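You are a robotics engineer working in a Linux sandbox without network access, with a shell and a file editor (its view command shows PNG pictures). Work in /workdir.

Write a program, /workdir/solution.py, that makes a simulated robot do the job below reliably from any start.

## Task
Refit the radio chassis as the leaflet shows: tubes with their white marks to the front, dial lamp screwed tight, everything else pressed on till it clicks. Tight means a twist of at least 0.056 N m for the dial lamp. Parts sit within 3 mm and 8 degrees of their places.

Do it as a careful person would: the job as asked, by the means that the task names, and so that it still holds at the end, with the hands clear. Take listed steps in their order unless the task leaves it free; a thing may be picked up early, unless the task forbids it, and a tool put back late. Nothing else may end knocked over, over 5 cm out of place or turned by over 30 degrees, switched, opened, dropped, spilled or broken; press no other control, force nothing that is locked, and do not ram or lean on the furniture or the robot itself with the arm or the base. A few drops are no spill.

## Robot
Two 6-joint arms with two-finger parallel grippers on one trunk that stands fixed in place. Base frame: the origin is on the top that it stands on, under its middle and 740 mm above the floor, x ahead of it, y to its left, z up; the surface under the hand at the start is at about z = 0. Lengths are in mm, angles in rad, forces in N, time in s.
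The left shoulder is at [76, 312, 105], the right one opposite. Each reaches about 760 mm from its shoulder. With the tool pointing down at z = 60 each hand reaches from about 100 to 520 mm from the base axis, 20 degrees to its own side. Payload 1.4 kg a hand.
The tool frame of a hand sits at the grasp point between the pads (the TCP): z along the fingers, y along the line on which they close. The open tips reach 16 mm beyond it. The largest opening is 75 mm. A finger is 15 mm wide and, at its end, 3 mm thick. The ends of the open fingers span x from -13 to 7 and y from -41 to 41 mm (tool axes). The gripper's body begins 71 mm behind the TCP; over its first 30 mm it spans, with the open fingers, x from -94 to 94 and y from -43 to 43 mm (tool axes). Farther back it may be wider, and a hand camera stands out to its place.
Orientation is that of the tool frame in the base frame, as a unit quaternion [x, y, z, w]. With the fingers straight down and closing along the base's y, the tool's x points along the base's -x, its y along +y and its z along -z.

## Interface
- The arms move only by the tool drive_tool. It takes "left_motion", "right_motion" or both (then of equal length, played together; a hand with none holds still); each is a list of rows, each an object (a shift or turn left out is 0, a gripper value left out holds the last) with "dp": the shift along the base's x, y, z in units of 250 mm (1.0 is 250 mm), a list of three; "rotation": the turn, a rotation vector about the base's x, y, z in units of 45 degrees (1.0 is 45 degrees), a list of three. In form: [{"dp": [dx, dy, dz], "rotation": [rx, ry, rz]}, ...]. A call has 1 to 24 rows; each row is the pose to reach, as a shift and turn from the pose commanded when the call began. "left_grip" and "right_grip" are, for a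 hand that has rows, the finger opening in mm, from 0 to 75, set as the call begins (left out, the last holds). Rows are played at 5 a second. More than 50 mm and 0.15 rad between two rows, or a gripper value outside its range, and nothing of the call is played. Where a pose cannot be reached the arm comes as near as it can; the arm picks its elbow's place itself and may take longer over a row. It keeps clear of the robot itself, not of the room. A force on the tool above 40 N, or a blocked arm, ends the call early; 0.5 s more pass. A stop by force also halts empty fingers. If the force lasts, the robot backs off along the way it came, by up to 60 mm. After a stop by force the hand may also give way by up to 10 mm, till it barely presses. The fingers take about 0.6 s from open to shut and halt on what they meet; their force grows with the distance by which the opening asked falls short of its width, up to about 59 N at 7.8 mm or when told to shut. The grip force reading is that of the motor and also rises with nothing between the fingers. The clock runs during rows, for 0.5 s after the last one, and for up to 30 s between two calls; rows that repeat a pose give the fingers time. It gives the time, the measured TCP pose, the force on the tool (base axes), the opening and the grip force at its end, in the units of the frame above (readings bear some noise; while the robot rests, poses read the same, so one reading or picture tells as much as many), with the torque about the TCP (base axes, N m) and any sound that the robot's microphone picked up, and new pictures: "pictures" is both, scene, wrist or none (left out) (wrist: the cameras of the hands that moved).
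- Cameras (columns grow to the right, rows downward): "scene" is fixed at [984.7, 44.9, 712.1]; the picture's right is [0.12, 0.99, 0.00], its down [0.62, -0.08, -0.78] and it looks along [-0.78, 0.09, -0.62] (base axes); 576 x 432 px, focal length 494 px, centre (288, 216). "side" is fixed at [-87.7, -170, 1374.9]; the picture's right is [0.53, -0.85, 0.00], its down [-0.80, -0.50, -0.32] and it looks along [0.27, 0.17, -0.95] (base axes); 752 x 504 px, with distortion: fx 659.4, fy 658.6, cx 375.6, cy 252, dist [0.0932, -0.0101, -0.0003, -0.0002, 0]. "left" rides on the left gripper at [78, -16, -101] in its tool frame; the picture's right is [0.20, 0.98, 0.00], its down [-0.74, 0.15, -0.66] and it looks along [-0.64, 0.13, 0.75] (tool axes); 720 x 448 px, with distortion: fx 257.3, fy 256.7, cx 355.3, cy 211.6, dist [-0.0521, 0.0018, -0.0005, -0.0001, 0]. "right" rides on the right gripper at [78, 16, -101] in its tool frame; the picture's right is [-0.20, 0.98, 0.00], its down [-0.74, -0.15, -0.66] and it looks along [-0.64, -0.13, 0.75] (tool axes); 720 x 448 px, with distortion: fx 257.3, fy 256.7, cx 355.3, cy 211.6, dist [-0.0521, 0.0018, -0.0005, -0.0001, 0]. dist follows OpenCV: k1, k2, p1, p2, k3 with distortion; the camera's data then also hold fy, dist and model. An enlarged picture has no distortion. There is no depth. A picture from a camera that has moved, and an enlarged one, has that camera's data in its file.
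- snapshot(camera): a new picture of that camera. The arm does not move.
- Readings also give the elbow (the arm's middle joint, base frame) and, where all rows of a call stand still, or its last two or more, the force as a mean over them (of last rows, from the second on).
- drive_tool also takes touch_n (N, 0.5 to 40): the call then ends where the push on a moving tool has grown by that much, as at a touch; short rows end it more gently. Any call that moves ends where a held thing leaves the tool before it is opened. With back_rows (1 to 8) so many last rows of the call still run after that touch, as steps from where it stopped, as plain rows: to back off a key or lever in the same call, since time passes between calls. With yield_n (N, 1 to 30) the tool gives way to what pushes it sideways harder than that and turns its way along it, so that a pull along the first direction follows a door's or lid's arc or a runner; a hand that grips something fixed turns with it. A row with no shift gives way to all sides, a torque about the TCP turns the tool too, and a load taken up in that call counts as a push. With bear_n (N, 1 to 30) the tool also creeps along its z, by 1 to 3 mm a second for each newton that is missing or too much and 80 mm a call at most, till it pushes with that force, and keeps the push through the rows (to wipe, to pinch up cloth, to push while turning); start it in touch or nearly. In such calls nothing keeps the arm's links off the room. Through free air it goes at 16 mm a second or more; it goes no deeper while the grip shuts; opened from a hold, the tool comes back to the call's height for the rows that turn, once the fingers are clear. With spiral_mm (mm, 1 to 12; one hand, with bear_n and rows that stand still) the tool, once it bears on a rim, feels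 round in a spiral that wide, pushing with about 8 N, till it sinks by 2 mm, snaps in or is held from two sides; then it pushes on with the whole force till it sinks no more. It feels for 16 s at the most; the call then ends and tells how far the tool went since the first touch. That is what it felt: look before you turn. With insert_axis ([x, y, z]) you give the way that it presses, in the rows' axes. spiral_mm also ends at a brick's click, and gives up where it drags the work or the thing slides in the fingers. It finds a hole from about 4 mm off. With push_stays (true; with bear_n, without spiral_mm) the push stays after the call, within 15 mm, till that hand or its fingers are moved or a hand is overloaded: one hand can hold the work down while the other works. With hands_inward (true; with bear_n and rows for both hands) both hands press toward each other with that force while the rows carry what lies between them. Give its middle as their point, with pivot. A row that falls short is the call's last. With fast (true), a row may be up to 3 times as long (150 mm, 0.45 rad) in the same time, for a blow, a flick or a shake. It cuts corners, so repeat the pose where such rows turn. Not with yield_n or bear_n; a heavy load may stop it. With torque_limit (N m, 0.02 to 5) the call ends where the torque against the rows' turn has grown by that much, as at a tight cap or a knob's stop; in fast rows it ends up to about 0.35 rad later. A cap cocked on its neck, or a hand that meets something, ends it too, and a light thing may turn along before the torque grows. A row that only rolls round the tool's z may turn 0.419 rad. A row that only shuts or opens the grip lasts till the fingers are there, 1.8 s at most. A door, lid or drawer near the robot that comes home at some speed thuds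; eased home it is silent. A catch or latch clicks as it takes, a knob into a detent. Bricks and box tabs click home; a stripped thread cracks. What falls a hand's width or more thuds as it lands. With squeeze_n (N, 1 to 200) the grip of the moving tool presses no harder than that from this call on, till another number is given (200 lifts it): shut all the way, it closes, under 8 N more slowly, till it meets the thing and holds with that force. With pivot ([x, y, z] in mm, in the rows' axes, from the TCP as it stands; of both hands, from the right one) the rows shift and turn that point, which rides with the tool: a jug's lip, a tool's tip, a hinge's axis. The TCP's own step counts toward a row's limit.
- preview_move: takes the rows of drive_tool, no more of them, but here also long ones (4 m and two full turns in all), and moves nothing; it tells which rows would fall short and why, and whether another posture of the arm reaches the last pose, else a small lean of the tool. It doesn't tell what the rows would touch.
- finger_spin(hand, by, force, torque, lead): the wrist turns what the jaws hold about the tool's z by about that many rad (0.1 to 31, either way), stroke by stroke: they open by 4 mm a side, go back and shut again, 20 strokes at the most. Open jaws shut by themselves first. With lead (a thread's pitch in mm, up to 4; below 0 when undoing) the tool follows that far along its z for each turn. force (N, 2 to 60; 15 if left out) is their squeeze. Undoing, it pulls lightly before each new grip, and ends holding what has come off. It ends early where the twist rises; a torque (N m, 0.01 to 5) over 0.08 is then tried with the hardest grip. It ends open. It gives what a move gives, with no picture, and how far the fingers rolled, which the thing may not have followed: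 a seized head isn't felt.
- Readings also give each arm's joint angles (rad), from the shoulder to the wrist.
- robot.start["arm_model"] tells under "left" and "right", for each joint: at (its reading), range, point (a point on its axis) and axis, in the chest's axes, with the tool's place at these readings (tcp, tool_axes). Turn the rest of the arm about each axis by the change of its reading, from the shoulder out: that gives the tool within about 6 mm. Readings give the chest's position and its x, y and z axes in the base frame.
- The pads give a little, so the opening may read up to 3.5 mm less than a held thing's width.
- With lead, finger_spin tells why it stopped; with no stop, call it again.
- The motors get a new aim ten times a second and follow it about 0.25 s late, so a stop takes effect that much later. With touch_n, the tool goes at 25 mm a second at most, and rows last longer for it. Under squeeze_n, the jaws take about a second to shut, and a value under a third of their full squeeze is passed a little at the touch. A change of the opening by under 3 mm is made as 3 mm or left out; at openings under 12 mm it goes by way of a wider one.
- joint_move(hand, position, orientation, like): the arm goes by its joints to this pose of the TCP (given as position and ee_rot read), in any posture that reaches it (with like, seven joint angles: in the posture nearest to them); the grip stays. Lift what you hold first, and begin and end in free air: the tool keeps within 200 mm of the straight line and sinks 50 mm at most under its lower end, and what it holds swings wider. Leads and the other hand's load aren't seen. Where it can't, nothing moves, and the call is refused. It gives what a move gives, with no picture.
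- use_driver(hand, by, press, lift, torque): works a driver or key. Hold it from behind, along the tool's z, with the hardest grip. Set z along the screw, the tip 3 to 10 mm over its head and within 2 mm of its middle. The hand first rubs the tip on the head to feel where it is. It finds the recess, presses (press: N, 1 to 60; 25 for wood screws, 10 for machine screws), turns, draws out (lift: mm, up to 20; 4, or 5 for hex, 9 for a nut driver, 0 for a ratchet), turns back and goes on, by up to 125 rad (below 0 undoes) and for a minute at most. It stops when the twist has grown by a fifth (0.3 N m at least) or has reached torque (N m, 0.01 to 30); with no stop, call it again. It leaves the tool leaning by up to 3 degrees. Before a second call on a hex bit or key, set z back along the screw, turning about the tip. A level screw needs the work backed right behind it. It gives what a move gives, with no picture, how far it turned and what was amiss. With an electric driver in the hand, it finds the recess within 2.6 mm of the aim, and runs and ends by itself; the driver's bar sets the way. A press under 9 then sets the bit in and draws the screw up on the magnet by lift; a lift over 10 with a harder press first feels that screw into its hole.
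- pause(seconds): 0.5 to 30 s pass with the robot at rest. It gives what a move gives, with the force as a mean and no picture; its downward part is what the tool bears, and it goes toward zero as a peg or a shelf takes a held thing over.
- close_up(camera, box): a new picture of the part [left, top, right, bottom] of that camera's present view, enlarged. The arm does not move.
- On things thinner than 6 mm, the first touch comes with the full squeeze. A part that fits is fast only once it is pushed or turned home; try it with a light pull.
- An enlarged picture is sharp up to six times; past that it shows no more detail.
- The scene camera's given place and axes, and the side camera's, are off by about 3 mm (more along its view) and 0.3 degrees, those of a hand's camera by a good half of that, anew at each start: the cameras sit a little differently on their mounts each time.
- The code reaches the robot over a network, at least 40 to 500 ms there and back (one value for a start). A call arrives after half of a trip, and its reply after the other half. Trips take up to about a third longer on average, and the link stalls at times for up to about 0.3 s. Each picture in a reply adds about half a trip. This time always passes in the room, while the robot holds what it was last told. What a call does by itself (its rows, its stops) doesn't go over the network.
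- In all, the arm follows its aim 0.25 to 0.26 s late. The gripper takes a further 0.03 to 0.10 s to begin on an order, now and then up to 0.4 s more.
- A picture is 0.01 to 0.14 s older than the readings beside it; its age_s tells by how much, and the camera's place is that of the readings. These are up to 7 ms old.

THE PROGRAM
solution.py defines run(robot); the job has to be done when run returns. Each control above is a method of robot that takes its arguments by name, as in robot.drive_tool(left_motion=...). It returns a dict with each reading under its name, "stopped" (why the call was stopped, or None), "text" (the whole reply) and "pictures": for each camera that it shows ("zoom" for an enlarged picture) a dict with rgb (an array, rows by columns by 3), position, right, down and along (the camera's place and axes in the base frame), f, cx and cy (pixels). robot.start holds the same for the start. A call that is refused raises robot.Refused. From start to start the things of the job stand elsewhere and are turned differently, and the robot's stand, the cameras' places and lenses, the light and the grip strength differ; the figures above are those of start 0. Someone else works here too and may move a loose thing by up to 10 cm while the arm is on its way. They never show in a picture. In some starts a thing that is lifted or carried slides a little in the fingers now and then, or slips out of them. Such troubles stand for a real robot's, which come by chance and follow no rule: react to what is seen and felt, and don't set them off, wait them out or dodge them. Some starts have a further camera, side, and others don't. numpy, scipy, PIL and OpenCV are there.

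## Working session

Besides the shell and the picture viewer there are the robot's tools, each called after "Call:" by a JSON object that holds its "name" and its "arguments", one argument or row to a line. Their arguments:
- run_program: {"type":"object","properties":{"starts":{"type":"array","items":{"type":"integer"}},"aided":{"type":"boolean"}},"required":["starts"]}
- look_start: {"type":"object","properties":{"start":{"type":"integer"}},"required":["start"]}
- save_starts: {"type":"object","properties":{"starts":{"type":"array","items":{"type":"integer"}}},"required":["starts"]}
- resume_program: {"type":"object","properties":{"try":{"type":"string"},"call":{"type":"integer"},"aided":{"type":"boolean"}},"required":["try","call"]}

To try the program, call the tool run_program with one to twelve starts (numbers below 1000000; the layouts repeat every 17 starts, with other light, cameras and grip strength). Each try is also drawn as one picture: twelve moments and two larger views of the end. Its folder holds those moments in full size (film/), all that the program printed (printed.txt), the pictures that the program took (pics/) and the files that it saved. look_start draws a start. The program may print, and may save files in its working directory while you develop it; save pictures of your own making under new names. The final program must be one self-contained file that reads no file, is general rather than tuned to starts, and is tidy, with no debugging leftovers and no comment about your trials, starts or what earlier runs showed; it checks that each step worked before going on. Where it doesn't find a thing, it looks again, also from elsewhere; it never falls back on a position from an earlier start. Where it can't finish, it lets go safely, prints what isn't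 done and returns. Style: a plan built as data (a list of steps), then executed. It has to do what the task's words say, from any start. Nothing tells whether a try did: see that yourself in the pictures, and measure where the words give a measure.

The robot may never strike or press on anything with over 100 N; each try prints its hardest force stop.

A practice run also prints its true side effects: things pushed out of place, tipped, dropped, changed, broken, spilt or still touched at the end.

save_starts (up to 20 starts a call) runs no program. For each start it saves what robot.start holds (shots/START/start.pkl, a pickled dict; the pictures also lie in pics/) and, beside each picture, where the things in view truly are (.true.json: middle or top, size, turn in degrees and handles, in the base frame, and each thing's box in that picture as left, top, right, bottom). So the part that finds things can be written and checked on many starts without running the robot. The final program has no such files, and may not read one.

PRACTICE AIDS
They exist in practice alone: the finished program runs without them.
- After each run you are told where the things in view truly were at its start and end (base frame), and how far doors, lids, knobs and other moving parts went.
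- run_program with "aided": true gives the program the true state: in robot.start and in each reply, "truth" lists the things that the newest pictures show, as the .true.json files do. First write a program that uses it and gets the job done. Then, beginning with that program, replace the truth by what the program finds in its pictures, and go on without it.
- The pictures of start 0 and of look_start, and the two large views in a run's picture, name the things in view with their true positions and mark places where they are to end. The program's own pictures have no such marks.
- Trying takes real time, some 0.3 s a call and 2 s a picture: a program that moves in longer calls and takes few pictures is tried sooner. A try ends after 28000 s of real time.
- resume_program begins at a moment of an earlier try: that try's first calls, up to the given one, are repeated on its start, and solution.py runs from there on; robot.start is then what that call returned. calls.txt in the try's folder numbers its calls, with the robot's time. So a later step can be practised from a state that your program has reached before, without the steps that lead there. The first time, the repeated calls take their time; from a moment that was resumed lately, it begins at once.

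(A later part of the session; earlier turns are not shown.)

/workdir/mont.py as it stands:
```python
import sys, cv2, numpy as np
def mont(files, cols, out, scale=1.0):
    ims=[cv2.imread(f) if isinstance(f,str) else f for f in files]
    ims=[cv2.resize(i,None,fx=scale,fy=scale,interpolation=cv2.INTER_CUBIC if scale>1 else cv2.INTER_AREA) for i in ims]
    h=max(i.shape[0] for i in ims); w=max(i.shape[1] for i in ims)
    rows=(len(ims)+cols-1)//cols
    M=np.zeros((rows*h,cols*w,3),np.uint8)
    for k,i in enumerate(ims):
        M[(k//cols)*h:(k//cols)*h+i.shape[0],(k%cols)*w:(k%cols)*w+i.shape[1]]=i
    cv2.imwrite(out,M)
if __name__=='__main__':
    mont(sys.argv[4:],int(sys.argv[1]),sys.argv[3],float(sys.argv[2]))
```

```bash
cd /workdir; cat src/70_sight.py src/75_scout.py
```

```text
# ---------------------------------------------------------------- looking

WIDE = (6, 4, 2.5, 1.5, 1, 0.8)
CLOSE = (3, 2, 1.5, 1, 0.8)
POOR_FIT = 0.35


class Eyes:
    """Takes pictures and keeps the arms and the world in step with them."""

    def __init__(self, link, world):
        self.link, self.world = link, world

    def picture(self, camera):
        picture = self.link.call("snapshot", camera=camera)["pictures"][camera]
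        return View(picture, camera_pose(picture))

    def look(self, arm):
        """A view from the hand's camera, placed by the edges of the board and the chassis."""
        view, model = self.picture(arm.side), arm.model
        tool = model.tool(arm.q, arm.strain)
        view.pose, view.posture = tool @ model.camera_mount(), (arm, arm.q, arm.strain)
        view.hide([apply(tool, hull) for hull in hand_hulls(arm.opening)], 3)
        doubt = model.uncertainty(arm.q, arm.strain)
        if np.diag(doubt)[3:].max() > 0.012 ** 2:
            turns = stack(*grid(spread(-0.135, 0.135, 0.01), spread(-0.135, 0.135, 0.01), spread(-0.075, 0.075, 0.03)))
            moves = motion(np.c_[0 * turns, rotate(view.pose, turns)], origin(view.pose))
            scores = sum(edge_scores(view, mark.shape, moves @ mark.pose, 1.5, 3)[0] for mark in self.world.radio)
            self.place(view, inverse(moves[scores.argmax()]) @ view.pose, certainty(10, 10, 10, 0.06, 0.06, 0.06))
        else:
            self.place(view, view.pose, np.linalg.inv(9 * doubt))
        arm.trim = view.pose @ inverse(model.tool(arm.q, arm.strain) @ model.camera_mount())
        if arm.load:
            arm.load.pose = arm.tool @ inverse(arm.grasp)
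        return view

    def place(self, view, guess, prior):
        """Find the view's pose from a guess, and let its arm learn from it."""
        (arm, q, strain), world = view.posture, self.world
        others = [*world.parts, world.leaflet, arm.robot]
        fit = register([view.moved(guess)], world.radio, others, origin(guess), prior, WIDE)
        if fit.quality > 0.45 and fit.count > 40:
            view.pose = inverse(fit.move) @ guess
            arm.model.learn(q, strain, view.pose, fit.information)
            arm.robot.pose = shift(*arm.model.terms[18:20])
        return fit

    def recalibrate(self, views):
        """Correct the board's pose beside the chassis, and then the views and what the arms have learnt."""
        (board, chassis), loose = self.world.radio, certainty(8, 8, 8, 0.03, 0.03, 0.03)
        information, pull, about = certainty(10, 10, 0.01, 1e-5, 1e-5, 0.03), np.zeros(6), origin(board.pose)
        for view in views:
            view.posture[0].model.fixes.clear()
            fits = [register([view], [body], self.world.radio, about, loose, WIDE) for body in (chassis, board)]
            if min(fit.quality for fit in fits) > 0.45:
                weight = np.linalg.inv(sum(np.linalg.inv(fit.information + loose) for fit in fits))
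                information += weight
                pull += weight @ difference(*[fit.move @ board.pose for fit in fits])
        board.pose = flattened(motion(np.linalg.solve(information, pull), about) @ board.pose)
        for view in views:
            self.place(view, view.pose, loose)

    def refit(self, part, views, prior, about=None):
        """Correct a part's pose if the views show it there; tell whether they do."""
        about = part.middle if about is None else about
        fit = register(views, [part], self.world.bodies(part), about, prior, CLOSE)
        if fit.quality > POOR_FIT:
            part.pose = fit.move @ part.pose
        return fit.quality > POOR_FIT or fit.count < 12

    def check(self, arm, part, prior=None):
        """Look at a part from where the arm is and correct its pose."""
        tilt = 0.004 if lean(part.pose) < 5 * DEG else 0.02
        if not self.refit(part, [self.look(arm)], certainty(2.5, 2.5, 0.7, tilt, tilt, 0.005) if prior is None else prior):
            part.inspected = False
            raise Setback(f"the {part.spec.name} is not where it was")

    def check_load(self, arm):
        """Look at the held part and correct the grasp; tell whether it has slid in the fingers."""
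        view, part, tool = self.look(arm), arm.load, arm.tool
        if arm.empty:
            raise Setback(f"the {part.spec.name} has left the fingers")
        before, others = part.pose, self.world.bodies(part)
        x, z, pitch = grid(spread(-15, 15, 2.5), spread(-20, 20, 2.5), spread(-0.6, 0.6, 0.07))
        poses = tool @ shift(x, 0, z) @ turn("y", pitch) @ inverse(arm.grasp)
        totals, counts = edge_scores(view, part.shape, poses, 2, 2)
        fits, prior = [], certainty(1.5, 0.5, 1.5, 0.004, 0.03, 0.004, axes=tool)
        for pose in (before, poses[(totals / (counts + 10)).argmax()]):
            fit = register([view], [Body(part.shape, pose)], others, origin(tool), prior, CLOSE)
            fits.append((fit.quality * fit.count / (fit.count + 10), fit.move @ pose))
        part.pose = fits[1][1] if fits[1][0] > fits[0][0] + 0.1 else fits[0][1]
        change = difference(before, part.pose)
        slid = norm(change[:3]) > 3 or norm(change[3:]) > 3 * DEG
        part.views = [view] + [old.moved(view.pose) for old in part.views[:1] if not slid]
        if not slid:
            part.pose = before
            self.refit(part, part.views, certainty(0.7, 0.5, 0.7, 0.004, 0.012, 0.004, axes=tool), origin(tool))
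        arm.grasp = inverse(part.pose) @ tool
        return slid
# ---------------------------------------------------------------- moving about and finding things

CEILING = Body(Shape().block((0, -900, 0), (900, 900, 125)), np.eye(4))  # no loose part stands higher
BEHIND_BOARD = Shape().block((145, -900, 0), (600, 900, 270), slope=LEAFLET_SLOPE)  # where the leaflet may be
SURVEY = {"left": [(0, 100, 49), (0, -20, 49), (20, 330, 30), (-20, 300, 30), (-190, 150, 0), (170, 200, 0)],
          "right": [(0, -100, 49), (0, -150, 30), (0, -320, 9), (-170, -300, 0), (170, -330, 0), (-190, -80, 0),
                    (170, -60, 0)]}  # points of the board's frame


class Arms(list):
    """Both arms: one works while the other is parked."""

    def __init__(self, link, world):
        super().__init__(Arm(link, side) for side in SIDES)
        self.world = world

    def swing(self, arm, q, opening, unseen):
        bodies = [*self.world.bodies(arm.load), *unseen]
        arm.follow(plan_path(arm, bodies, q, opening or arm.opening), FAST, grip=opening)

    def park(self, unseen=(), but=None):
        for arm in self:
            if arm is not but and not arm.parked:
                self.swing(arm, arm.rest, None, unseen)

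    def travel(self, arm, q, opening=None, unseen=()):
        self.park(unseen, arm)
        self.swing(arm, q, opening, unseen)


class Scout:
    """Finds the things on the table and keeps track of the loose parts."""

    def __init__(self, arms, eyes, world):
        self.arms, self.eyes, self.world = arms, eyes, world

    def view_of(self, target, distance, way=(0, 0, -1), earlier=(), unseen=(), arms=None):
        """A list with a new view of the target; it is empty if no arm can get one."""
        options = [(*plan_viewpoint(arm, self.world.bodies(), unseen, target, distance, way, earlier), arm)
                   for arm in arms or self.arms]
        _, q, arm = min(options, key=lambda option: option[0])
        if q is None:
            return []
        self.arms.travel(arm, q, 75, unseen)
        return [self.eyes.look(arm)]

    def find_radio(self):
        """Locate the board and the chassis from afar; return the view that shows them best."""
        def located(camera):
            view = self.eyes.picture(camera)
            return locate_radio(view, self.world), view, self.world.board.pose, self.world.chassis.pose

        self.arms.park([CEILING])
        found = [located(camera) for camera in self.eyes.link.robot.start["pictures"] if camera not in SIDES]
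        for arm in self.arms:
            if max(quality for quality, *_ in found) < POOR_FIT:
                self.arms.travel(arm, arm.rest * (-0.3, 1, 1, 1, 1, 1), unseen=[CEILING])
                found.append(located(arm.side))
        _, view, self.world.board.pose, self.world.chassis.pose = max(found, key=lambda result: result[0])
        return view

    def survey(self):
        """Find the radio, the leaflet and the parts."""
        world, views = self.world, []
        overview = self.find_radio()
        unseen = [CEILING, Body(BEHIND_BOARD, world.board.pose)]
        for arm in self.arms:
            arm.model.forget()
            for count, target in enumerate(np.array(SURVEY[arm.side], float), 1):
                views += self.view_of(apply(world.board.pose, target), 290, earlier=views, unseen=unseen, arms=[arm])
                if count in (2, len(SURVEY[arm.side])):
                    self.eyes.recalibrate(views)
            if len(arm.model.fixes) < 3:
                raise Setback("the radio was not found")
        world.leaflet.pose = locate([overview, *views], [world.leaflet.shape], world.board.pose @ shift(210),
                                    (110, 330, 0.4), 10)
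        settle([overview, *views], world.leaflet, world.radio)
        self.seek(views, KINDS, origin(world.board.pose))

    def seek(self, views, kinds, near):
        """Look around, beginning near this point, until no part of these kinds is missing."""
        tried = []
        for _ in range(20):
            search = Search(self.world, views)
            kinds = [kind for kind in kinds if search.find(kind, self.world.missing(kind))]
            if not kinds:
                return
            tried.append(search.worth_a_look(kinds, near, tried))
            views = views + self.view_of(tried[-1], 260, earlier=views, unseen=[CEILING])

    def inspect(self, part):
        """Look at a loose part from close by, and at whether its neighbours are still where they were."""
        if lean(part.pose) > 60 * DEG:
            bearings = heading(part.pose @ turn("y", -90 * DEG)) + np.array([0, 180]) * DEG
        elif part.spec.mark:
            bearings = heading(part.pose) + np.array([-20, 20]) * DEG
        else:
            bearings = np.array([-50, 50]) * DEG
        views = []
        for bearing in bearings + (0, 90, -90, 180)[part.inspections % 4] * DEG:
            way = np.cos(bearing), np.sin(bearing), -1 if part.spec.mark else -1.5
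            views += self.view_of(part.middle, 210, way, views)
        part.inspections += 1
        search = Search(self.world, views)
        lost = [other for other in self.world.loose() if other is not part and not search.confirms(other)]
        if not search.again(part):
            lost.append(part)
        elif part.spec.mark and lean(part.pose) < 20 * DEG:
            angle, sureness = read_mark(views, part, self.world.bodies(part))
            if sureness > 0.12:
                part.pose, part.keyed = part.pose @ turn("z", angle), True
            part.inspected = part.keyed
        else:
            part.inspected = True
        if lost:
            self.world.parts[:] = [other for other in self.world.parts if other not in lost]
            self.seek(views, {other.kind for other in lost}, lost[-1].middle)
```

```bash
cd /workdir; cat src/80_job.py src/90_plan.py; cat dev4.py; cat t43.py; cat solution.py
```

```text
# ---------------------------------------------------------------- handling the parts

KEY_IN_THE_WAY, ON_THE_RIM = 6.5, 11  # a tube's heights above its seat
WIGGLES = np.array([5, -5, 10, -10, 15, -15]) * DEG
LAMP_TORQUE, LAMP_THREAD = 0.08, 1.8


class Fitter:
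    """Carries the parts to the chassis and makes them fast."""

    def __init__(self, robot):
        self.link, self.world = Link(robot), World()
        self.arms, self.eyes = Arms(self.link, self.world), Eyes(self.link, self.world)
        self.scout = Scout(self.arms, self.eyes, self.world)
        self.carry, self.upset, self.lost_at = None, False, None

    def survey(self):
        self.scout.survey()

    def fit(self, kind, place):
        """Bring a part of this kind to its place, setting it down and taking it anew where that is needed."""
        for _ in range(5):
            if not self.carry:
                self.pick(kind, self.world.seat(kind, place))
            if self.deliver():
                return
        raise Setback("no grasp fits its place")

    def pick(self, kind, seat):
        for _ in range(8):
            if not self.world.loose(kind) or self.lost_at is not None:
                self.scout.seek([], [kind], origin(seat) if self.lost_at is None else self.lost_at)
                self.lost_at = None
            if not self.world.loose(kind):
                break
            carry, part = min(((self.plan(part, seat), part) for part in self.world.loose(kind)),
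                              key=lambda option: option[0].cost)
            if not part.inspected:
                self.scout.inspect(part)
            elif np.isfinite(carry.cost):
                return self.take(part, carry)
            else:
                raise Setback("no grasp")
        raise Setback(f"no {KINDS[kind].name} was found to take")

    def plan(self, part, seat):
        """A tube that has fallen over goes back to its rack first, where its mark can be read."""
        if part.spec.mark and not part.keyed and lean(part.pose) > 20 * DEG:
            seat = self.world.upright_rests(part)[0]
        return plan_carry(self.arms, self.world, part, seat)

    def roomy_opening(self, arm, part, tool, width):
        """The opening at which the fingers have the most room between the part and its neighbours."""
        q, bodies = arm.solve(tool)[0][None], self.world.bodies(part)
        return max(width + 2 * np.array([FINGER_GAP, 7, 10]),
                   key=lambda opening: min(arm.clearance(q, bodies, opening)[0] + 1.5, (opening - width) / 2))

    def reach(self, part, carry):
        """Bring the open fingers around the part."""
        arm, above = carry.arm, shift(z=lift_of(part, part.pose))
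        opening = self.roomy_opening(arm, part, part.pose @ carry.grasp, carry.hold[2])
        self.arms.travel(arm, arm.solve(above @ part.pose @ carry.grasp)[0], opening)
        self.eyes.check(arm, part)
        arm.line(shift(z=-10) @ above @ part.pose @ carry.grasp, part.pose @ carry.grasp)
        self.close_in(part, carry, 2.5)

    def close_in(self, part, carry, tolerance):
        arm = carry.arm
        for _ in range(3):
            self.eyes.check(arm, part)
            if norm(origin(arm.tool) - origin(part.pose @ carry.grasp)) < tolerance:
                break
            arm.line(part.pose @ carry.grasp, pace=SLOW)

    def take(self, part, carry):
        arm, (height, _, width) = carry.arm, carry.hold
        for other in self.world.parts:
            other.inspected, other.inspections = False, 0
        self.world.failed_tools.append((arm, part.pose @ carry.grasp))
        self.reach(part, carry)
        arm.grip(0, rows=2)
        if not -6 < arm.opening - width < 4:
            raise Setback(f"the fingers did not close on the {part.spec.name}")
        self.eyes.check(arm, part)
        held = apply(part.pose, np.array([0, 0, height]))
        across, axis = arm.tool[:3, 1], part.pose[:3, 2]
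        square = motion(np.r_[0, 0, 0, np.cross(across, axis) * (across @ axis)], held)
        arm.load, arm.grasp, part.views, self.carry = part, inverse(square @ part.pose) @ arm.tool, [], carry
        arm.rise(lift_of(part, part.pose))
        self.world.failed_tools.pop()

    def deliver(self):
        """Bring the held part to the carry's goal and let go; tell whether that was its place on the chassis."""
        arm, part = self.carry.arm, self.carry.arm.load
        for _ in range(3):
            carry = self.carry = replan_carry(self.world, self.carry)
            self.arms.travel(arm, arm.solve(shift(z=lift_of(part, carry.goal)) @ carry.goal @ arm.grasp)[0])
            if not self.eyes.check_load(arm):
                break
        self.carry = carry._replace(goal=None, final=False)
        self.world.failed_tools.append((arm, carry.goal @ arm.grasp))
        put = self.press_on if carry.final and part.kind != "lamp" else self.set_down
        if not any(put(arm, carry.goal) for _ in range(3)):
            raise Setback(f"the {part.spec.name} did not go home")
        self.world.failed_tools.pop()
        arm.relax()
        arm.load, self.carry = None, None
        part.pose = carry.goal if carry.final else shift(*origin(part.pose)[:2] - origin(carry.goal)[:2]) @ carry.goal
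        arm.grip(self.roomy_opening(arm, part, arm.tool, carry.hold[2]), rows=2)
        arm.rise(lift_of(part, part.pose))
        if carry.final:
            self.eyes.check(arm, part, certainty(0.5, 0.5, 3, 0.004, 0.004, 0.004))
            part.fitted = part.kind == "lamp" or origin(part.pose)[2] < part.spec.seat + 3
        return part.fitted

    def hover(self, arm, goal, height):
        """Hold the part just over this height, lined up so that it sinks onto its place."""
        for _ in range(3):
            arm.line(shift(z=height + 5 - origin(goal)[2]) @ goal @ arm.grasp)
            if not self.eyes.check_load(arm):
                break
        path = jacobian(arm.q, arm.tip)[1]
        drift = path / path[2] * (height - origin(arm.load.pose)[2])
        arm.align(arm.tip, origin(goal) - drift, 0.6)

    def set_down(self, arm, goal):
        """Lower the held part until it rests; tell whether it has got there."""
        x, y, z = origin(goal)
        rim = max(z, self.world.floor(np.array([x]), y)[0])
        self.hover(arm, goal, rim + (3 if rim < z + 1 else 0))
        arm.sink(arm.tip, rim - 2)
        arm.press(goal @ arm.grasp, (0, 0, -2))
        self.eyes.check_load(arm)
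        return origin(arm.load.pose)[2] < z + 5.5

    def press_on(self, arm, goal):
        """Press the held part on, harder and harder; tell whether it has clicked home."""
        def gap():
            return origin(part.pose)[2] - origin(goal)[2]

        def push(force):
            arm.press(shift(z=max(gap() - 4, 0)) @ goal @ turn("z", twist) @ arm.grasp, (0, 0, -force))

        part, twist, self.link.sounds = arm.load, 0, ""
        for gate in part.spec.gates:
            if origin(part.pose)[2] > gate - 3 or gate == part.spec.gates[-1]:
                self.hover(arm, goal, gate)
        arm.sink(arm.tip, part.spec.gates[-1] - 4)
        for force in PUSHES:
            if "snap" in self.link.sounds:
                break
            push(force)
            if part.keyed and force == PUSHES[1]:
                if gap() > ON_THE_RIM:
                    break
                for twist in WIGGLES[:(gap() > KEY_IN_THE_WAY) * len(WIGGLES)]:
                    push(force)
                    if gap() < KEY_IN_THE_WAY:
                        break
        arm.relax()
        self.eyes.check_load(arm)
        return "snap" in self.link.sounds and gap() < 3

    def tighten(self, kind):
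        """Screw the lamp down until the twist rises twice in a row."""
        part = next(part for part in self.world.parts if part.kind == kind)
        carry = plan_twist(self.arms, self.world, part)
        arm, stops = carry.arm, 0
        self.reach(part, carry)
        for _ in range(10):
            self.close_in(part, carry, 1.5)
            reply = self.link.call("finger_spin", hand=arm.side, by=3.5, force=15, torque=LAMP_TORQUE, lead=LAMP_THREAD)
            arm.resync()
            arm.grip(carry.hold[2] + 20)
            stops = stops + 1 if "twist" in str(reply["stopped"]) and (not stops or reply["fingers rolled"] < 0.4) else 0
            if stops == 2:
                break
            arm.line(part.pose @ carry.grasp)
        arm.rise(lift_of(part, part.pose))
        self.eyes.check(arm, part, certainty(0.5, 0.5, 3, 0.004, 0.004, 0.004))
        if stops < 2 or origin(part.pose)[2] > part.spec.seat + 2:
            raise Setback("the lamp did not get tight")

    def recover(self):
        """Lift the working hand clear, with its part if it still has one."""
        for arm in self.arms:
            if arm.load and arm.empty:
                self.world.parts.remove(arm.load)
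                self.lost_at, arm.load, self.carry = arm.load.middle, None, None
            if not arm.parked:
                if arm.load:
                    arm.relax()
                else:
                    arm.grip(min(arm.opening + 14, 75), rows=2)
                if origin(arm.tool)[2] < 170:
                    arm.rise(40)

    def finish(self):
        """Put down what is still held and take both hands away."""
        if self.carry:
            self.carry = self.carry._replace(goal=None, final=False)
            self.deliver()
        self.arms.park()
# ---------------------------------------------------------------- the plan

Step = namedtuple("Step", "text action arguments")


def fitting(verb, kind, places):
    return [Step(f"{verb} {KINDS[kind].name} {number} of {len(places)}", Fitter.fit, (kind, place))
            for number, place in enumerate(places, 1)]


PLAN = [
    Step("find the radio and its parts", Fitter.survey, ()),
    Step("put the dial lamp into its holder", Fitter.fit, ("lamp", LAMP_HOLDER)),
    Step("screw the dial lamp tight", Fitter.tighten, ("lamp",)),
    *fitting("plug in", "black", SOCKETS["black"]),
    *fitting("plug in", "small", SOCKETS["small"]),
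    *fitting("plug in", "large", SOCKETS["large"]),
    *fitting("press on", "cover", COILS),
    *fitting("press on", "shield", SOCKETS["small"]),
    *fitting("press on", "knob", SHAFTS),
]
LAST_STEP = Step("put down what is held and take the hands clear", Fitter.finish, ())
ATTEMPTS = 6


def succeeds(fitter, step):
    for attempt in range(ATTEMPTS):
        try:
            if fitter.upset:
                fitter.upset = False
                fitter.recover()
            step.action(fitter, *step.arguments)
            return True
        except Setback as setback:
            fitter.upset = True
            print(f"Setback in '{step.text}': {setback}.")
    return False


def run(robot):
    fitter, steps = Fitter(robot), list(PLAN)
    while steps and succeeds(fitter, steps[0]):
        steps.pop(0)
    if not succeeds(fitter, LAST_STEP):
        steps.append(LAST_STEP)
    for step in steps:
        print(f"Not done: {step.text}.")
    if not steps:
        print("The radio is refitted.")
"logging wrapper around the real program"
from dev3 import entries,review,reworld,draw,crop,mont,start_no,describe,kind_of,truth_world,layout_truth,load_start,FakeRobot,flat_pose,mkworld
from core import *
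import core,sys,os,time,pickle,traceback
cv2.setNumThreads(1)
np.set_printoptions(precision=1,suppress=True,linewidth=200)
G=type('G',(),{})(); G.n=0; G.log=[]; G.truth={}; G.f=None; G.t0=time.time(); G.on=False
def patch(cls,name):
    def deco(f):
        old=getattr(cls,name); setattr(cls,name,lambda *a,**k: f(old,*a,**k)); return f
    return deco
def dd(a,b):
    d=difference(a,b); return '%s %s'%(d[:3].round(1),(d[3:]/DEG).round(1))
def tr(part):
    T=[t for t in G.f.link.readings.get('truth',[]) if part.kind in t['name']]
    if not T: return 'T-'
    t=min(T,key=lambda t:norm(np.array(t['centre'])-part.middle))
    c=[x for x in G.f.link.readings['truth'] if 'chassis' in x['name']]
    if c: G.chassis=np.array(c[0]['centre'][:2])
    off=np.r_[getattr(G,'chassis',origin(G.f.world.chassis.pose)[:2])-origin(G.f.world.chassis.pose)[:2],0]
    return 'T%s z%.0f tilt %s yaw %s'%((np.array(t['centre'])-off-part.middle).round(),t['centre'][2],t['tilt'],t['yaw']+90)
def P(*a): print('%4d %4.0f'%(G.n,G.f.link.readings['clock'] if G.f else 0),*a)
def ps(p): return '%s@%s lean %.0f'%(p.kind,p.middle.round(),lean(p.pose)/DEG)
def install():
    @patch(Fitter,'__init__')
    def _(old,s,robot): old(s,robot); G.f=s
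    @patch(Link,'call')
    def _(old,s,control,**k):
        r=old(s,control,**k); G.n+=1
        extra=[l for l in r['text'].split('\n') if l.strip() and not any(l.startswith(p) for p in('left_','right_','chest','clock','taken','3.0','left joints','right joints'))]
        if extra: P('   [%s]'%control,' | '.join(extra)[:400])
        G.log.append(dict(n=G.n,control=control,args=k,state={x:v for x,v in r.items() if x not in('pictures','arm_model','text')}))
        return r
    @patch(Eyes,'place')
    def _(old,s,*a): G.fit=old(s,*a); return G.fit
    @patch(Eyes,'look')
    def _(old,s,arm):
        before=arm.tool; v=old(s,arm); w=s.world; v.n=G.n
        c=register([v],[w.chassis],[*w.bodies(),arm.robot],origin(v.pose),certainty(.3,.3,.3,.001,.001,.001),(1,.8))
        P('  look',arm.side[0],'q%.2f n%d ch q%.2f n%d'%(G.fit.quality,G.fit.count,c.quality,c.count),dd(before,arm.tool))
        pic=s.link.readings['pictures'][arm.side]
        e=dict(n=G.n,side=arm.side,pic={**pic,'rgb':cv2.imencode('.png',pic['rgb'])[1]},pose=v.pose,tool=arm.tool,opening=arm.opening,parts=[(p.kind,p.pose.copy()) for p in w.parts],fitted=[p.fitted for p in w.parts],load=w.parts.index(arm.load) if arm.load else None,q=arm.q,aim=arm.aim,chassis=w.chassis.pose,board=w.board.pose,leaflet=w.leaflet.pose,truth=s.link.readings.get('truth'),quality=G.fit.quality)
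        with open('views.pkl','ab') as f: pickle.dump(e,f)
        return v
    oldreg=core.register
    def reg(*a,**k): G.last=oldreg(*a,**k); return G.last
    core.register=reg
    @patch(Eyes,'refit')
    def _(old,s,part,*a):
        b=part.pose.copy(); r=old(s,part,*a); P('      fit',part.kind,'q%.2f n%d'%(G.last.quality,G.last.count),dd(b,part.pose),tr(part)); return r
    @patch(Eyes,'check_load')
    def _(old,s,arm):
        g=arm.grasp; r=old(s,arm)
        if r: P('      SLID',dd(inverse(g),inverse(arm.grasp)),tr(arm.load))
        return r
    @patch(Eyes,'recalibrate')
    def _(old,s,views):
        b=s.world.board.pose; old(s,views); P('recal',dd(b,s.world.board.pose),'chassis in board',dd(np.eye(4),inverse(s.world.board.pose)@s.world.chassis.pose))
    @patch(Search,'find')
    def _(old,s,kind,count):
        n=len(s.world.parts); r=old(s,kind,count)
        for p in s.world.parts[n:]: P('  found',ps(p),tr(p))
        if r: P('  MISSING',kind,r)
        return r
    @patch(Search,'judge')
    def _(old,s,*a): r=old(s,*a); G.scores.append(round(float(r[0]),2)); return r
    G.scores=[]
    @patch(Search,'again')
    def _(old,s,part):
        b=part.pose; G.scores=[]; r=old(s,part); P('  again',r,G.scores,ps(part),'turned %.0f'%(np.arccos(min(1,b[:3,2]@part.pose[:3,2]))/DEG),tr(part)); return r
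    @patch(Search,'confirms')
    def _(old,s,part):
        r=old(s,part)
        if not r or (G.last.count>=30 and G.last.quality<.5): P('  confirms',r,'q%.2f n%d'%(G.last.quality,G.last.count),ps(part),tr(part))
        return r
    oldmark=core.read_mark
    def mark(v,p,b): a,s=oldmark(v,p,b); P('  mark %.1f sure %.2f'%(wrap(heading(p.pose)+a)/DEG,s),tr(p)); return a,s
    core.read_mark=mark
    @patch(Fitter,'plan')
    def _(old,s,part,seat):
        t=time.process_time(); c=old(s,part,seat); P('  plan',ps(part),'insp' if part.inspected else '',describe(c,part),'%.1fs'%(time.process_time()-t)); return c
    for name in('fit','tighten','survey','recover','finish','take','deliver','drag'):
        if hasattr(Fitter,name):
            def w(old,s,*a,name=name): P(name.upper(),*[x for x in a if isinstance(x,(str,tuple)) and not isinstance(x,Carry)],'real %.0f cpu %.0f'%(time.time()-G.t0,time.process_time())); return old(s,*a)
            patch(Fitter,name)(w)
    @patch(Fitter,'hover')
    def _(old,s,arm,goal,h): G.goal=goal; old(s,arm,goal,h); P('    hover',h,dd(goal,arm.load.pose),tr(arm.load))
    @patch(Arm,'press')
    def _(old,s,tool,force):
        r=old(s,tool,force); P('    press',force[2],dd(G.goal,s.load.pose),'F',s.read('ft_force'),'w',s.opening,tr(s.load)); return r
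    @patch(Arm,'grip')
    def _(old,s,o,*a,**k):
        r=old(s,o,*a,**k); P('    grip',round(o),'->',s.opening); return r
def logged(f=None):
    def run(robot):
        out=sys.stdout; sys.stdout=open('log.txt','w',buffering=1); install()
        try: (f or core.run)(robot)
        except Exception: traceback.print_exc(file=sys.stdout)
        finally:
            pickle.dump(G.log,open('log.pkl','wb')); print('real %.0f cpu %.0f'%(time.time()-G.t0,time.process_time())); sys.stdout=out
            L=open('log.txt').read().split('\n'); print(sum('Setback in' in l for l in L),'setbacks |',L[-3][:150],'|',L[-2])
    return run
from dev4 import *
import sys
run,a,b=sys.argv[1],int(sys.argv[2]),int(sys.argv[3])
L=pickle.load(open('runs/%s/log.pkl'%run,'rb')); st=load_start(int(run.split('start')[1])%17)
def qof(s,side):
    q=np.array(s[side+'_joint angles'])[[0,1,3,4,5,6]]-np.array([0,0,1,1,1,0])*np.pi/2
    return q*(-1,1,1,1,-1,-1) if side=='left' else q
E={e['n']:e for e in entries('runs/'+run)}
cmd={}; foot=lambda side:shift(60,300*SIDES[side],105)
for e in L:
    if e['n'] in E: cmd[E[e['n']]['side']]=foot(E[e['n']]['side'])@link_frames(E[e['n']]['aim'])[6]
    if e['control']!='drive_tool': 
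        if a<=e['n']<=b: print(e['n'],e['control'])
        continue
    side='left' if 'left_motion' in e['args'] else 'right'; rows=e['args'][side+'_motion']; q=qof(e['state'],side)
    if side not in cmd: continue
    c0=cmd[side]; poses=[motion(np.r_[np.array(r['dp'])*250,np.array(r['rotation'])*45*DEG],origin(c0))@c0 for r in rows]
    aim=solve_joints(inverse(foot(side))@poses[-1]); cmd[side]=poses[-1]; meas=foot(side)@link_frames(q)[6]
    if a<=e['n']<=b:
        print(e['n'],side[0],'rows',len(rows),'q',q/DEG,'aim-q',(aim-q)/DEG,'lag %.0f'%norm(origin(poses[-1])-origin(meas)),'F',e['state'][side+'_ft_force'],str(e['state']['stopped'])[:40])
        if '-r' in sys.argv:
            for p in poses: print('      ',solve_joints(inverse(foot(side))@p)/DEG,origin(p))
    if e['state']['stopped']: cmd[side]=meas
import sys,os; os.environ['OMP_NUM_THREADS']=os.environ['OPENBLAS_NUM_THREADS']='1'; sys.path.insert(0,'/workdir')
from dev4 import *
run=logged()
```

```bash
cd /workdir; cat > solution.py <<'EOF'
import numpy as np, pickle
def run(robot):
    T=[robot.start['truth']]
    for i in range(8):
        r=robot.pause(seconds=30)
        T.append(r.get('truth'))
    pickle.dump(T,open('T.pkl','wb'))
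EOF
cat dev3.py | head -80; cat dev2.py | head -60; cat truth.py
```

```text
"online helpers"
from dev2 import *
import os
cv2.setNumThreads(1)
class DevLink(Link):
    def __init__(s,robot): super().__init__(robot); s.n=0; s.log=[]; s.known=set()
    def call(s,control,**k):
        r=super().call(control,**k); s.n+=1
        extra=[l for l in r['text'].split('\n') if l.strip() and not any(l.startswith(p) for p in('left_','right_','chest','clock','taken','3.0','left joints','right joints'))]
        if extra: print('   [%d t%.0f %s]'%(s.n,s.readings['clock'],control),' | '.join(extra)[:500])
        s.log.append(dict(n=s.n,control=control,args=k,text=r['text'],state={x:v for x,v in r.items() if x not in('pictures','arm_model','text')}))
        return r
class DevEyes(Eyes):
    def __init__(s,*a): super().__init__(*a); s.entries=[]
    def look(s,arm):
        before=arm.tool; v=super().look(arm); d=difference(before,arm.tool); w=s.world
        print(s.link.n,'t%.0f look'%s.link.readings['clock'],arm.side,'q%.2f n%d'%(v.fit.quality,v.fit.count),d[:3].round(1),(d[3:]/DEG).round(1))
        pic=s.link.readings['pictures'][arm.side]
        s.entries.append(dict(n=s.link.n,side=arm.side,pic={**pic,'rgb':cv2.imencode('.png',pic['rgb'])[1]},pose=v.pose,tool=arm.tool,opening=arm.opening,parts=[(p.kind,p.pose.copy()) for p in w.parts],load=w.parts.index(arm.load) if arm.load else None,q=arm.q,aim=arm.aim,chassis=w.chassis.pose,board=w.board.pose,leaflet=w.leaflet.pose,truth=s.link.readings.get('truth'),quality=v.fit.quality))
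        with open('views.pkl','ab') as f: pickle.dump(s.entries.pop(),f)
        return v
def entries(run):
    out=[]
    with open(run+'/views.pkl','rb') as f:
        while True:
            try: out.append(pickle.load(f))
            except EOFError: return out
def review(e):
    v=View({**e['pic'],'rgb':cv2.imdecode(e['pic']['rgb'],1)},e['pose']); v.hide([apply(e['tool'],h) for h in hand_hulls(e['opening'])],3); return v
def reworld(e):
    w=mkworld(e['board'],e['chassis'],e['leaflet']); w.parts=[Part(k,p) for k,p in e['parts']]; return w
def survey_world(S):
    E=entries('runs/012_start%d'%S); w=reworld(E[-1]); lf=[t for e in E for t in e['truth'] if 'leaflet' in t['name']]
    if lf: w.leaflet.pose=flat_pose(lf[0],-96)
    w.parts=[]; return [review(e) for e in E],w
def start_no(): return int(os.getcwd().split('start')[-1])
def draw(view,bodies,others=(),k=1,col=(0,255,0),im=None):
    if im is None: im=cv2.resize(view.rgb[...,::-1],None,fx=k,fy=k,interpolation=cv2.INTER_CUBIC)
    for b in bodies:
        P,T,f=b.shape.edges(origin(inverse(b.pose)@view.pose)); P=apply(b.pose,P[f]); P=P[view.sees(P,[*bodies,*others])]
        for u in view.project(P): cv2.circle(im,tuple(((u+.5)*k*16-8).astype(int)),14,col,-1,cv2.LINE_AA,4)
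    return im
def crop(im,view,pt,half,k=1):
    u=(view.project(np.array(pt,float))+.5)*k
    return cv2.warpAffine(im,np.array([[1,0,half-u[0]],[0,1,half-u[1]]],float),(2*half,2*half))
from mont import mont
def aided_job(robot):
    link=DevLink(robot); w=truth_world(layout_truth(start_no()%17)); job=Job(link,w); job.eyes=DevEyes(link,w); return job
SURVEY={'left':[(0,100,49),(0,-20,49),(20,330,30),(-20,300,30),(-190,150,0),(170,200,0)],'right':[(0,-100,49),(0,-150,30),(0,-320,9),(-170,-300,0),(170,-330,0),(-190,-80,0),(170,-60,0)]}
def survey(job,sides=('left','right')):
    eyes=[]
    for arm in job.arms:
        if arm.side not in sides: continue
        for t in SURVEY[arm.side]:
            t=apply(job.world.board.pose,np.array(t,float)); v=job.view_of(arm,t,290,eyes)
            if v is None: print('no viewpoint',arm.side,t)
            else: eyes.append(origin(v.pose))
    job.unseen=[]
import sys,traceback
def truth_of(job,part):
    T=[t for t in job.link.readings.get('truth',[]) if part.kind in t['name']]
    return min(T,key=lambda t:norm(np.array(t['centre'])-part.middle)) if T else None
def report(job,arm,part,goal,tag):
    d=difference(goal,part.pose); t=truth_of(job,part)
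    print('  %d %-8s'%(job.link.n,tag),d[:3].round(1),(d[3:]/DEG).round(1),'F',arm.read('ft_force'),'w',arm.opening,'| truth-est',t and ((np.array(t['centre'])-part.middle).round(1),t['centre'][2],t['tilt'],t['yaw']))
def _refit(s,part,views,prior,about=None):
    b=part.pose.copy(); f=Eyes.refit(s,part,views,prior,about); d=difference(b,part.pose)
    print('      fit',part.kind,'q%.2f n%d'%(f.quality,f.count),d[:3].round(1),(d[3:]/DEG).round(1)); return f
DevEyes.refit=_refit
def logged(f):
    def run(robot):
        out=sys.stdout; sys.stdout=open('log.txt','w',buffering=1); job=aided_job(robot); t0=time.process_time()
        try: f(job)
        except Exception: traceback.print_exc(file=sys.stdout); print(traceback.format_exc()[-120:],file=out)
        finally: pickle.dump(job.link.log,open('log.pkl','wb')); print('cpu',time.process_time()-t0); sys.stdout=out
    return run
def choose(job,kind,at):
    seat=job.world.chassis.pose@shift(*at,KINDS[kind].seat)
    opts=[(plan_carry(job.arms,job.world,p,seat),p) for p in job.world.parts if p.kind==kind and not p.fitted]
    c,p=min(opts,key=lambda o:o[0].cost if o[0] else 1e9); print('PLAN',kind,at,describe(c,p)); return c,p
"offline helpers: worlds from truth"
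from core import *
import pickle,glob,time,json,os
from truth import layout_truth
np.set_printoptions(precision=2,suppress=True,linewidth=170)
NAMES={'lamp':'lamp','black':'black','small':'small','large':'large','cover':'cover','shield':'shield','knob':'knob'}
def kind_of(t): return next((k for k in NAMES if k in t['name']),None)
def flat_pose(t,dx=0): return shift(t['centre'][0],t['centre'][1])@turn('z',(t['yaw']+90)*DEG)@shift(dx)
def truth_pose(t,sign=1):
    k=kind_of(t); L=PART_SHAPES[k].high[2]
    if t['tilt']<8: R=turn('z',(t['yaw']+90)*DEG)
    else: R=turn('z',(t['yaw']+90*sign)*DEG)@turn('y',t['tilt']*DEG)
    return shift(*t['centre'])@R@shift(z=-L/2)
def mkworld(b,c,l):
    w=World(); w.board.pose,w.chassis.pose,w.leaflet.pose=b,c,l; return w
def truth_world(T,sign=1):
    g=lambda n:next((t for t in T if n in t['name']),None)
    lf=g('leaflet') or dict(centre=[610,g('board')['centre'][1]],yaw=-90)
    w=mkworld(flat_pose(g('board')),flat_pose(g('chassis')),flat_pose(lf,-96))
    for t in T:
        if kind_of(t): w.parts.append(Part(kind_of(t),truth_pose(t,sign)))
    return w
def load_start(L):
    d=next(d for d in sorted(glob.glob('/workdir/shots/*')) if int(d.split('/')[-1])%17==L); return pickle.load(open(d+'/start.pkl','rb'))
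class FakeRobot:
    def __init__(s,st): s.start=st
STEPS=[('lamp',LAMP_HOLDER)]+[(k,at) for k in('black','small','large') for at in SOCKETS[k]]+[('cover',at) for at in COILS]+[('shield',at) for at in SOCKETS['small']]+[('knob',at) for at in SHAFTS]
def describe(c,part):
    T=part.pose@c.grasp; z=c.grasp[:3,2]; x=c.grasp[:3,0]; pitch=np.arctan2(-x[2],-z[2])/DEG
    return '%-5s h%d pitch %4.0f -> %s %s lean %.0f cost %.1f  q %s | %s'%(c.arm.side,c.hold[0],pitch,'SEAT' if c.final else 'rest',origin(c.goal).round(),lean(c.goal)/DEG,c.cost,(c.arm.solve(T)[0]/DEG).round(),(c.arm.solve(c.goal@c.grasp)[0]/DEG).round())
import json,glob,numpy as np
def layout_truth(L):
    out=[]
    for d in glob.glob('/workdir/shots/*'):
        if int(d.split('/')[-1])%17!=L: continue
        for f in glob.glob(d+'/pics/*.true.json'):
            for t in json.load(open(f))['things']:
                if not any(o['name']==t['name'] and np.linalg.norm(np.subtract(o['centre'],t['centre']))<12 for o in out): out.append(t)
    return out
if __name__=='__main__':
    for L in range(17):
        T=layout_truth(L); print('L',L,len(T),[int(d.split('/')[-1]) for d in glob.glob('/workdir/shots/*') if int(d.split('/')[-1])%17==L])
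        for key in ('board','chassis','leaflet','lamp','shield','cover','knob'):
            print('   ',key,[(*map(int,t['centre']),int(t['yaw']),t['tilt']) for t in T if key in t['name']])
```

Call:
{"name": "run_program", "arguments": {
  "starts": [7,24,3,9,13,0],
  "aided": true
}}

```text
start 7: the program ran to its end; ended at 246 s after 8 calls; force stops 0; side effects: none; picture: runs/017_start7/film.png
truly, at the start (base frame, mm): radio chassis middle [355.0, 34.0, 57.0], turned -91.0 degrees; large glass tube middle [424.0, 402.0, 67.0], turned -91.0 degrees; small glass tube middle [423.0, 337.0, 53.0], turned -71.0 degrees; small glass tube middle [422.0, 272.0, 53.0], turned -106.0 degrees; black metal tube middle [349.0, 404.0, 44.0], turned -116.0 degrees; black metal tube middle [348.0, 339.0, 44.0], turned -81.0 degrees; silver tube shield middle [386.0, -379.0, 28.0], turned 2.0 degrees; silver tube shield middle [453.0, -299.0, 29.0], turned 50.0 degrees; copper coil cover middle [345.0, -209.0, 27.0], turned 113.0 degrees; copper coil cover middle [203.0, -396.0, 24.0], turned -138.0 degrees; cream knob middle [349.0, -307.0, 19.0], turned 101.0 degrees; cream knob middle [199.0, -263.0, 16.0], turned -11.0 degrees; cream knob middle [261.0, -330.0, 19.0], turned -91.0 degrees; dial lamp middle [273.0, 315.0, 33.0], turned -91.0 degrees; brown felt board middle [343.0, 34.0, 13.0], turned -91.0 degrees; radio leaflet middle [620.0, -21.0, 133.0], turned -91.0 degrees
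truly, at the end (base frame, mm): radio chassis middle [355.0, 34.0, 57.0], turned -91.0 degrees; large glass tube middle [424.0, 402.0, 67.0], turned -91.0 degrees; small glass tube middle [423.0, 337.0, 53.0], turned -71.0 degrees; small glass tube middle [422.0, 272.0, 53.0], turned -106.0 degrees; black metal tube middle [349.0, 404.0, 44.0], turned -116.0 degrees; black metal tube middle [348.0, 339.0, 44.0], turned -81.0 degrees; silver tube shield middle [386.0, -379.0, 28.0], turned 2.0 degrees; silver tube shield middle [453.0, -299.0, 29.0], turned 50.0 degrees; copper coil cover middle [345.0, -209.0, 27.0], turned 113.0 degrees; copper coil cover middle [203.0, -396.0, 24.0], turned -138.0 degrees; cream knob middle [349.0, -307.0, 19.0], turned 101.0 degrees; cream knob middle [199.0, -263.0, 16.0], turned -11.0 degrees; cream knob middle [261.0, -330.0, 19.0], turned -91.0 degrees; dial lamp middle [273.0, 315.0, 33.0], turned -91.0 degrees; brown felt board middle [343.0, 34.0, 13.0], turned -91.0 degrees; radio leaflet middle [620.0, -21.0, 133.0], turned -91.0 degrees

start 24: the program ran to its end; ended at 245 s after 8 calls; force stops 0; side effects: none; picture: runs/017_start24/film.png
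truly, at the start (base frame, mm): radio chassis middle [355.0, 34.0, 57.0], turned -91.0 degrees; large glass tube middle [424.0, 402.0, 67.0], turned -91.0 degrees; small glass tube middle [423.0, 337.0, 53.0], turned -71.0 degrees; small glass tube middle [422.0, 272.0, 53.0], turned -106.0 degrees; black metal tube middle [349.0, 404.0, 44.0], turned -116.0 degrees; black metal tube middle [348.0, 339.0, 44.0], turned -81.0 degrees; silver tube shield middle [386.0, -379.0, 28.0], turned 2.0 degrees; silver tube shield middle [453.0, -299.0, 29.0], turned 50.0 degrees; copper coil cover middle [345.0, -209.0, 27.0], turned 113.0 degrees; copper coil cover middle [203.0, -396.0, 24.0], turned -138.0 degrees; cream knob middle [349.0, -307.0, 19.0], turned 101.0 degrees; cream knob middle [199.0, -263.0, 16.0], turned -11.0 degrees; cream knob middle [261.0, -330.0, 19.0], turned -91.0 degrees; dial lamp middle [273.0, 315.0, 33.0], turned -91.0 degrees; brown felt board middle [343.0, 34.0, 13.0], turned -91.0 degrees; radio leaflet middle [620.0, -21.0, 133.0], turned -91.0 degrees
truly, at the end (base frame, mm): radio chassis middle [355.0, 34.0, 57.0], turned -91.0 degrees; large glass tube middle [424.0, 402.0, 67.0], turned -91.0 degrees; small glass tube middle [423.0, 337.0, 53.0], turned -71.0 degrees; small glass tube middle [422.0, 272.0, 53.0], turned -106.0 degrees; black metal tube middle [349.0, 404.0, 44.0], turned -116.0 degrees; black metal tube middle [348.0, 339.0, 44.0], turned -81.0 degrees; silver tube shield middle [386.0, -379.0, 28.0], turned 2.0 degrees; silver tube shield middle [453.0, -299.0, 29.0], turned 50.0 degrees; copper coil cover middle [345.0, -209.0, 27.0], turned 113.0 degrees; copper coil cover middle [203.0, -396.0, 24.0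], turned -138.0 degrees; cream knob middle [349.0, -307.0, 19.0], turned 101.0 degrees; cream knob middle [199.0, -263.0, 16.0], turned -11.0 degrees; cream knob middle [261.0, -330.0, 19.0], turned -91.0 degrees; dial lamp middle [273.0, 315.0, 33.0], turned -91.0 degrees; brown felt board middle [343.0, 34.0, 13.0], turned -91.0 degrees; radio leaflet middle [620.0, -21.0, 133.0], turned -91.0 degrees

start 3: the program ran to its end; ended at 246 s after 8 calls; force stops 0; side effects: none; picture: runs/017_start3/film.png
truly, at the start (base frame, mm): radio chassis middle [352.0, 130.0, 57.0], turned -90.0 degrees; large glass tube middle [415.0, 500.0, 67.0], turned -90.0 degrees; small glass tube middle [415.0, 435.0, 53.0], turned -70.0 degrees; small glass tube middle [415.0, 370.0, 53.0], turned -105.0 degrees; black metal tube middle [340.0, 500.0, 44.0], turned -115.0 degrees; black metal tube middle [340.0, 435.0, 44.0], turned -80.0 degrees; silver tube shield middle [346.0, -98.0, 29.0], turned -1.0 degrees; silver tube shield middle [598.0, -127.0, 20.0], turned -177.0 degrees; copper coil cover middle [398.0, -268.0, 27.0], turned -45.0 degrees; copper coil cover middle [296.0, -213.0, 27.0], turned -39.0 degrees; cream knob middle [200.0, -98.0, 16.0], turned -153.0 degrees; cream knob middle [259.0, -278.0, 19.0], turned 46.0 degrees; cream knob middle [215.0, -200.0, 19.0], turned -133.0 degrees; dial lamp middle [265.0, 410.0, 33.0], turned -90.0 degrees; brown felt board middle [340.0, 130.0, 13.0], turned -90.0 degrees
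truly, at the end (base frame, mm): radio chassis middle [352.0, 130.0, 57.0], turned -90.0 degrees; large glass tube middle [415.0, 500.0, 67.0], turned -90.0 degrees; small glass tube middle [415.0, 435.0, 53.0], turned -70.0 degrees; small glass tube middle [415.0, 370.0, 53.0], turned -105.0 degrees; black metal tube middle [340.0, 500.0, 44.0], turned -115.0 degrees; black metal tube middle [340.0, 435.0, 44.0], turned -80.0 degrees; silver tube shield middle [346.0, -98.0, 29.0], turned -1.0 degrees; silver tube shield middle [598.0, -127.0, 20.0], turned -177.0 degrees; copper coil cover middle [398.0, -268.0, 27.0], turned -45.0 degrees; copper coil cover middle [296.0, -213.0, 27.0], turned -39.0 degrees; cream knob middle [200.0, -98.0, 16.0], turned -153.0 degrees; cream knob middle [259.0, -278.0, 19.0], turned 46.0 degrees; cream knob middle [215.0, -200.0, 19.0], turned -133.0 degrees; dial lamp middle [265.0, 410.0, 33.0], turned -90.0 degrees; brown felt board middle [340.0, 130.0, 13.0], turned -90.0 degrees

start 9: the program ran to its end; ended at 247 s after 8 calls; force stops 0; side effects: none; picture: runs/017_start9/film.png
truly, at the start (base frame, mm): radio chassis middle [350.0, 102.0, 57.0], turned -90.0 degrees; large glass tube middle [411.0, 473.0, 67.0], turned -90.0 degrees; small glass tube middle [411.0, 408.0, 53.0], turned -70.0 degrees; small glass tube middle [412.0, 343.0, 53.0], turned -105.0 degrees; black metal tube middle [336.0, 472.0, 44.0], turned -115.0 degrees; black metal tube middle [336.0, 407.0, 44.0], turned -80.0 degrees; silver tube shield middle [211.0, 64.0, 29.0], turned -97.0 degrees; silver tube shield middle [457.0, -126.0, 29.0], turned 175.0 degrees; copper coil cover middle [403.0, -150.0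, 27.0], turned 3.0 degrees; copper coil cover middle [418.0, -297.0, 27.0], turned 25.0 degrees; cream knob middle [286.0, -213.0, 19.0], turned 30.0 degrees; cream knob middle [254.0, -313.0, 19.0], turned 77.0 degrees; cream knob middle [202.0, -229.0, 17.0], turned 39.0 degrees; dial lamp middle [262.0, 382.0, 33.0], turned -90.0 degrees; brown felt board middle [338.0, 102.0, 13.0], turned -90.0 degrees
truly, at the end (base frame, mm): radio chassis middle [350.0, 102.0, 57.0], turned -90.0 degrees; large glass tube middle [411.0, 473.0, 67.0], turned -90.0 degrees; small glass tube middle [411.0, 408.0, 53.0], turned -70.0 degrees; small glass tube middle [412.0, 343.0, 53.0], turned -105.0 degrees; black metal tube middle [336.0, 472.0, 44.0], turned -115.0 degrees; black metal tube middle [336.0, 407.0, 44.0], turned -80.0 degrees; silver tube shield middle [211.0, 64.0, 29.0], turned -97.0 degrees; silver tube shield middle [457.0, -126.0, 29.0], turned 175.0 degrees; copper coil cover middle [403.0, -150.0, 27.0], turned 3.0 degrees; copper coil cover middle [418.0, -297.0, 27.0], turned 25.0 degrees; cream knob middle [286.0, -213.0, 19.0], turned 30.0 degrees; cream knob middle [254.0, -313.0, 19.0], turned 77.0 degrees; cream knob middle [202.0, -229.0, 17.0], turned 39.0 degrees; dial lamp middle [262.0, 382.0, 33.0], turned -90.0 degrees; brown felt board middle [338.0, 102.0, 13.0], turned -90.0 degrees

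start 13: the program ran to its end; ended at 245 s after 8 calls; force stops 0; side effects: none; picture: runs/017_start13/film.png
truly, at the start (base frame, mm): radio chassis middle [352.0, 30.0, 57.0], turned -90.0 degrees; large glass tube middle [415.0, 400.0, 67.0], turned -90.0 degrees; small glass tube middle [415.0, 335.0, 53.0], turned -70.0 degrees; small glass tube middle [415.0, 270.0, 53.0], turned -105.0 degrees; black metal tube middle [340.0, 400.0, 44.0], turned -115.0 degrees; black metal tube middle [340.0, 335.0, 44.0], turned -80.0 degrees; silver tube shield middle [477.0, -192.0, 27.0], turned 52.0 degrees; silver tube shield middle [252.0, -400.0, 27.0], turned -139.0 degrees; copper coil cover middle [482.0, -262.0, 24.0], turned -28.0 degrees; copper coil cover middle [440.0, -367.0, 27.0], turned -2.0 degrees; cream knob middle [337.0, -213.0, 19.0], turned -174.0 degrees; cream knob middle [148.0, -248.0, 10.0], turned 149.0 degrees; cream knob middle [199.0, -336.0, 15.0], turned -128.0 degrees; dial lamp middle [265.0, 310.0, 33.0], turned -90.0 degrees; brown felt board middle [340.0, 30.0, 13.0], turned -90.0 degrees; radio leaflet middle [625.0, 20.0, 133.0], turned -89.0 degrees
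truly, at the end (base frame, mm): radio chassis middle [352.0, 30.0, 57.0], turned -90.0 degrees; large glass tube middle [415.0, 400.0, 67.0], turned -90.0 degrees; small glass tube middle [415.0, 335.0, 53.0], turned -70.0 degrees; small glass tube middle [415.0, 270.0, 53.0], turned -105.0 degrees; black metal tube middle [340.0, 400.0, 44.0], turned -115.0 degrees; black metal tube middle [340.0, 335.0, 44.0], turned -80.0 degrees; silver tube shield middle [477.0, -192.0, 27.0], turned 52.0 degrees; silver tube shield middle [252.0, -400.0, 27.0], turned -139.0 degrees; copper coil cover middle [482.0, -262.0, 24.0], turned -28.0 degrees; copper coil cover middle [440.0, -367.0, 27.0], turned -2.0 degrees; cream knob middle [337.0, -213.0, 19.0], turned -174.0 degrees; cream knob middle [148.0, -248.0, 10.0], turned 149.0 degrees; cream knob middle [199.0, -336.0, 15.0], turned -128.0 degrees; dial lamp middle [265.0, 310.0, 33.0], turned -90.0 degrees; brown felt board middle [340.0, 30.0, 13.0], turned -90.0 degrees; radio leaflet middle [625.0, 20.0, 133.0], turned -89.0 degrees

start 0: the program ran to its end; ended at 246 s after 8 calls; force stops 0; side effects: none; picture: runs/017_start0/film.png
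truly, at the start (base frame, mm): radio chassis middle [328.0, 129.0, 57.0], turned -86.0 degrees; large glass tube middle [382.0, 497.0, 67.0], turned -88.0 degrees; small glass tube middle [385.0, 432.0, 53.0], turned -68.0 degrees; small glass tube middle [387.0, 368.0, 53.0], turned -103.0 degrees; black metal tube middle [307.0, 495.0, 44.0], turned -113.0 degrees; black metal tube middle [310.0, 430.0, 44.0], turned -78.0 degrees; silver tube shield middle [202.0, -103.0, 28.0], turned 85.0 degrees; silver tube shield middle [403.0, -254.0, 29.0], turned 79.0 degrees; copper coil cover middle [506.0, 66.0, 18.0], turned 6.0 degrees; copper coil cover middle [357.0, -179.0, 27.0], turned -25.0 degrees; cream knob middle [421.0, -144.0, 19.0], turned -178.0 degrees; cream knob middle [186.0, -289.0, 13.0], turned 97.0 degrees; cream knob middle [235.0, -230.0, 19.0], turned 77.0 degrees; dial lamp middle [266.0, 408.0, 17.0], turned 30.0 degrees; brown felt board middle [321.0, 125.0, 13.0], turned -88.0 degrees; radio leaflet middle [617.0, 8.0, 133.0], turned -93.0 degrees
truly, at the end (base frame, mm): radio chassis middle [328.0, 129.0, 57.0], turned -86.0 degrees; large glass tube middle [382.0, 497.0, 67.0], turned -88.0 degrees; small glass tube middle [385.0, 432.0, 53.0], turned -68.0 degrees; small glass tube middle [387.0, 368.0, 53.0], turned -103.0 degrees; black metal tube middle [307.0, 495.0, 44.0], turned -113.0 degrees; black metal tube middle [310.0, 430.0, 44.0], turned -78.0 degrees; silver tube shield middle [202.0, -103.0, 28.0], turned 85.0 degrees; silver tube shield middle [403.0, -254.0, 29.0], turned 79.0 degrees; copper coil cover middle [506.0, 66.0, 18.0], turned 6.0 degrees; copper coil cover middle [357.0, -179.0, 27.0], turned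 -25.0 degrees; cream knob middle [421.0, -144.0, 19.0], turned -178.0 degrees; cream knob middle [186.0, -289.0, 13.0], turned 97.0 degrees; cream knob middle [235.0, -230.0, 19.0], turned 77.0 degrees; dial lamp middle [266.0, 408.0, 17.0], turned 30.0 degrees; brown felt board middle [321.0, 125.0, 13.0], turned -88.0 degrees; radio leaflet middle [617.0, 8.0, 133.0], turned -93.0 degrees
```

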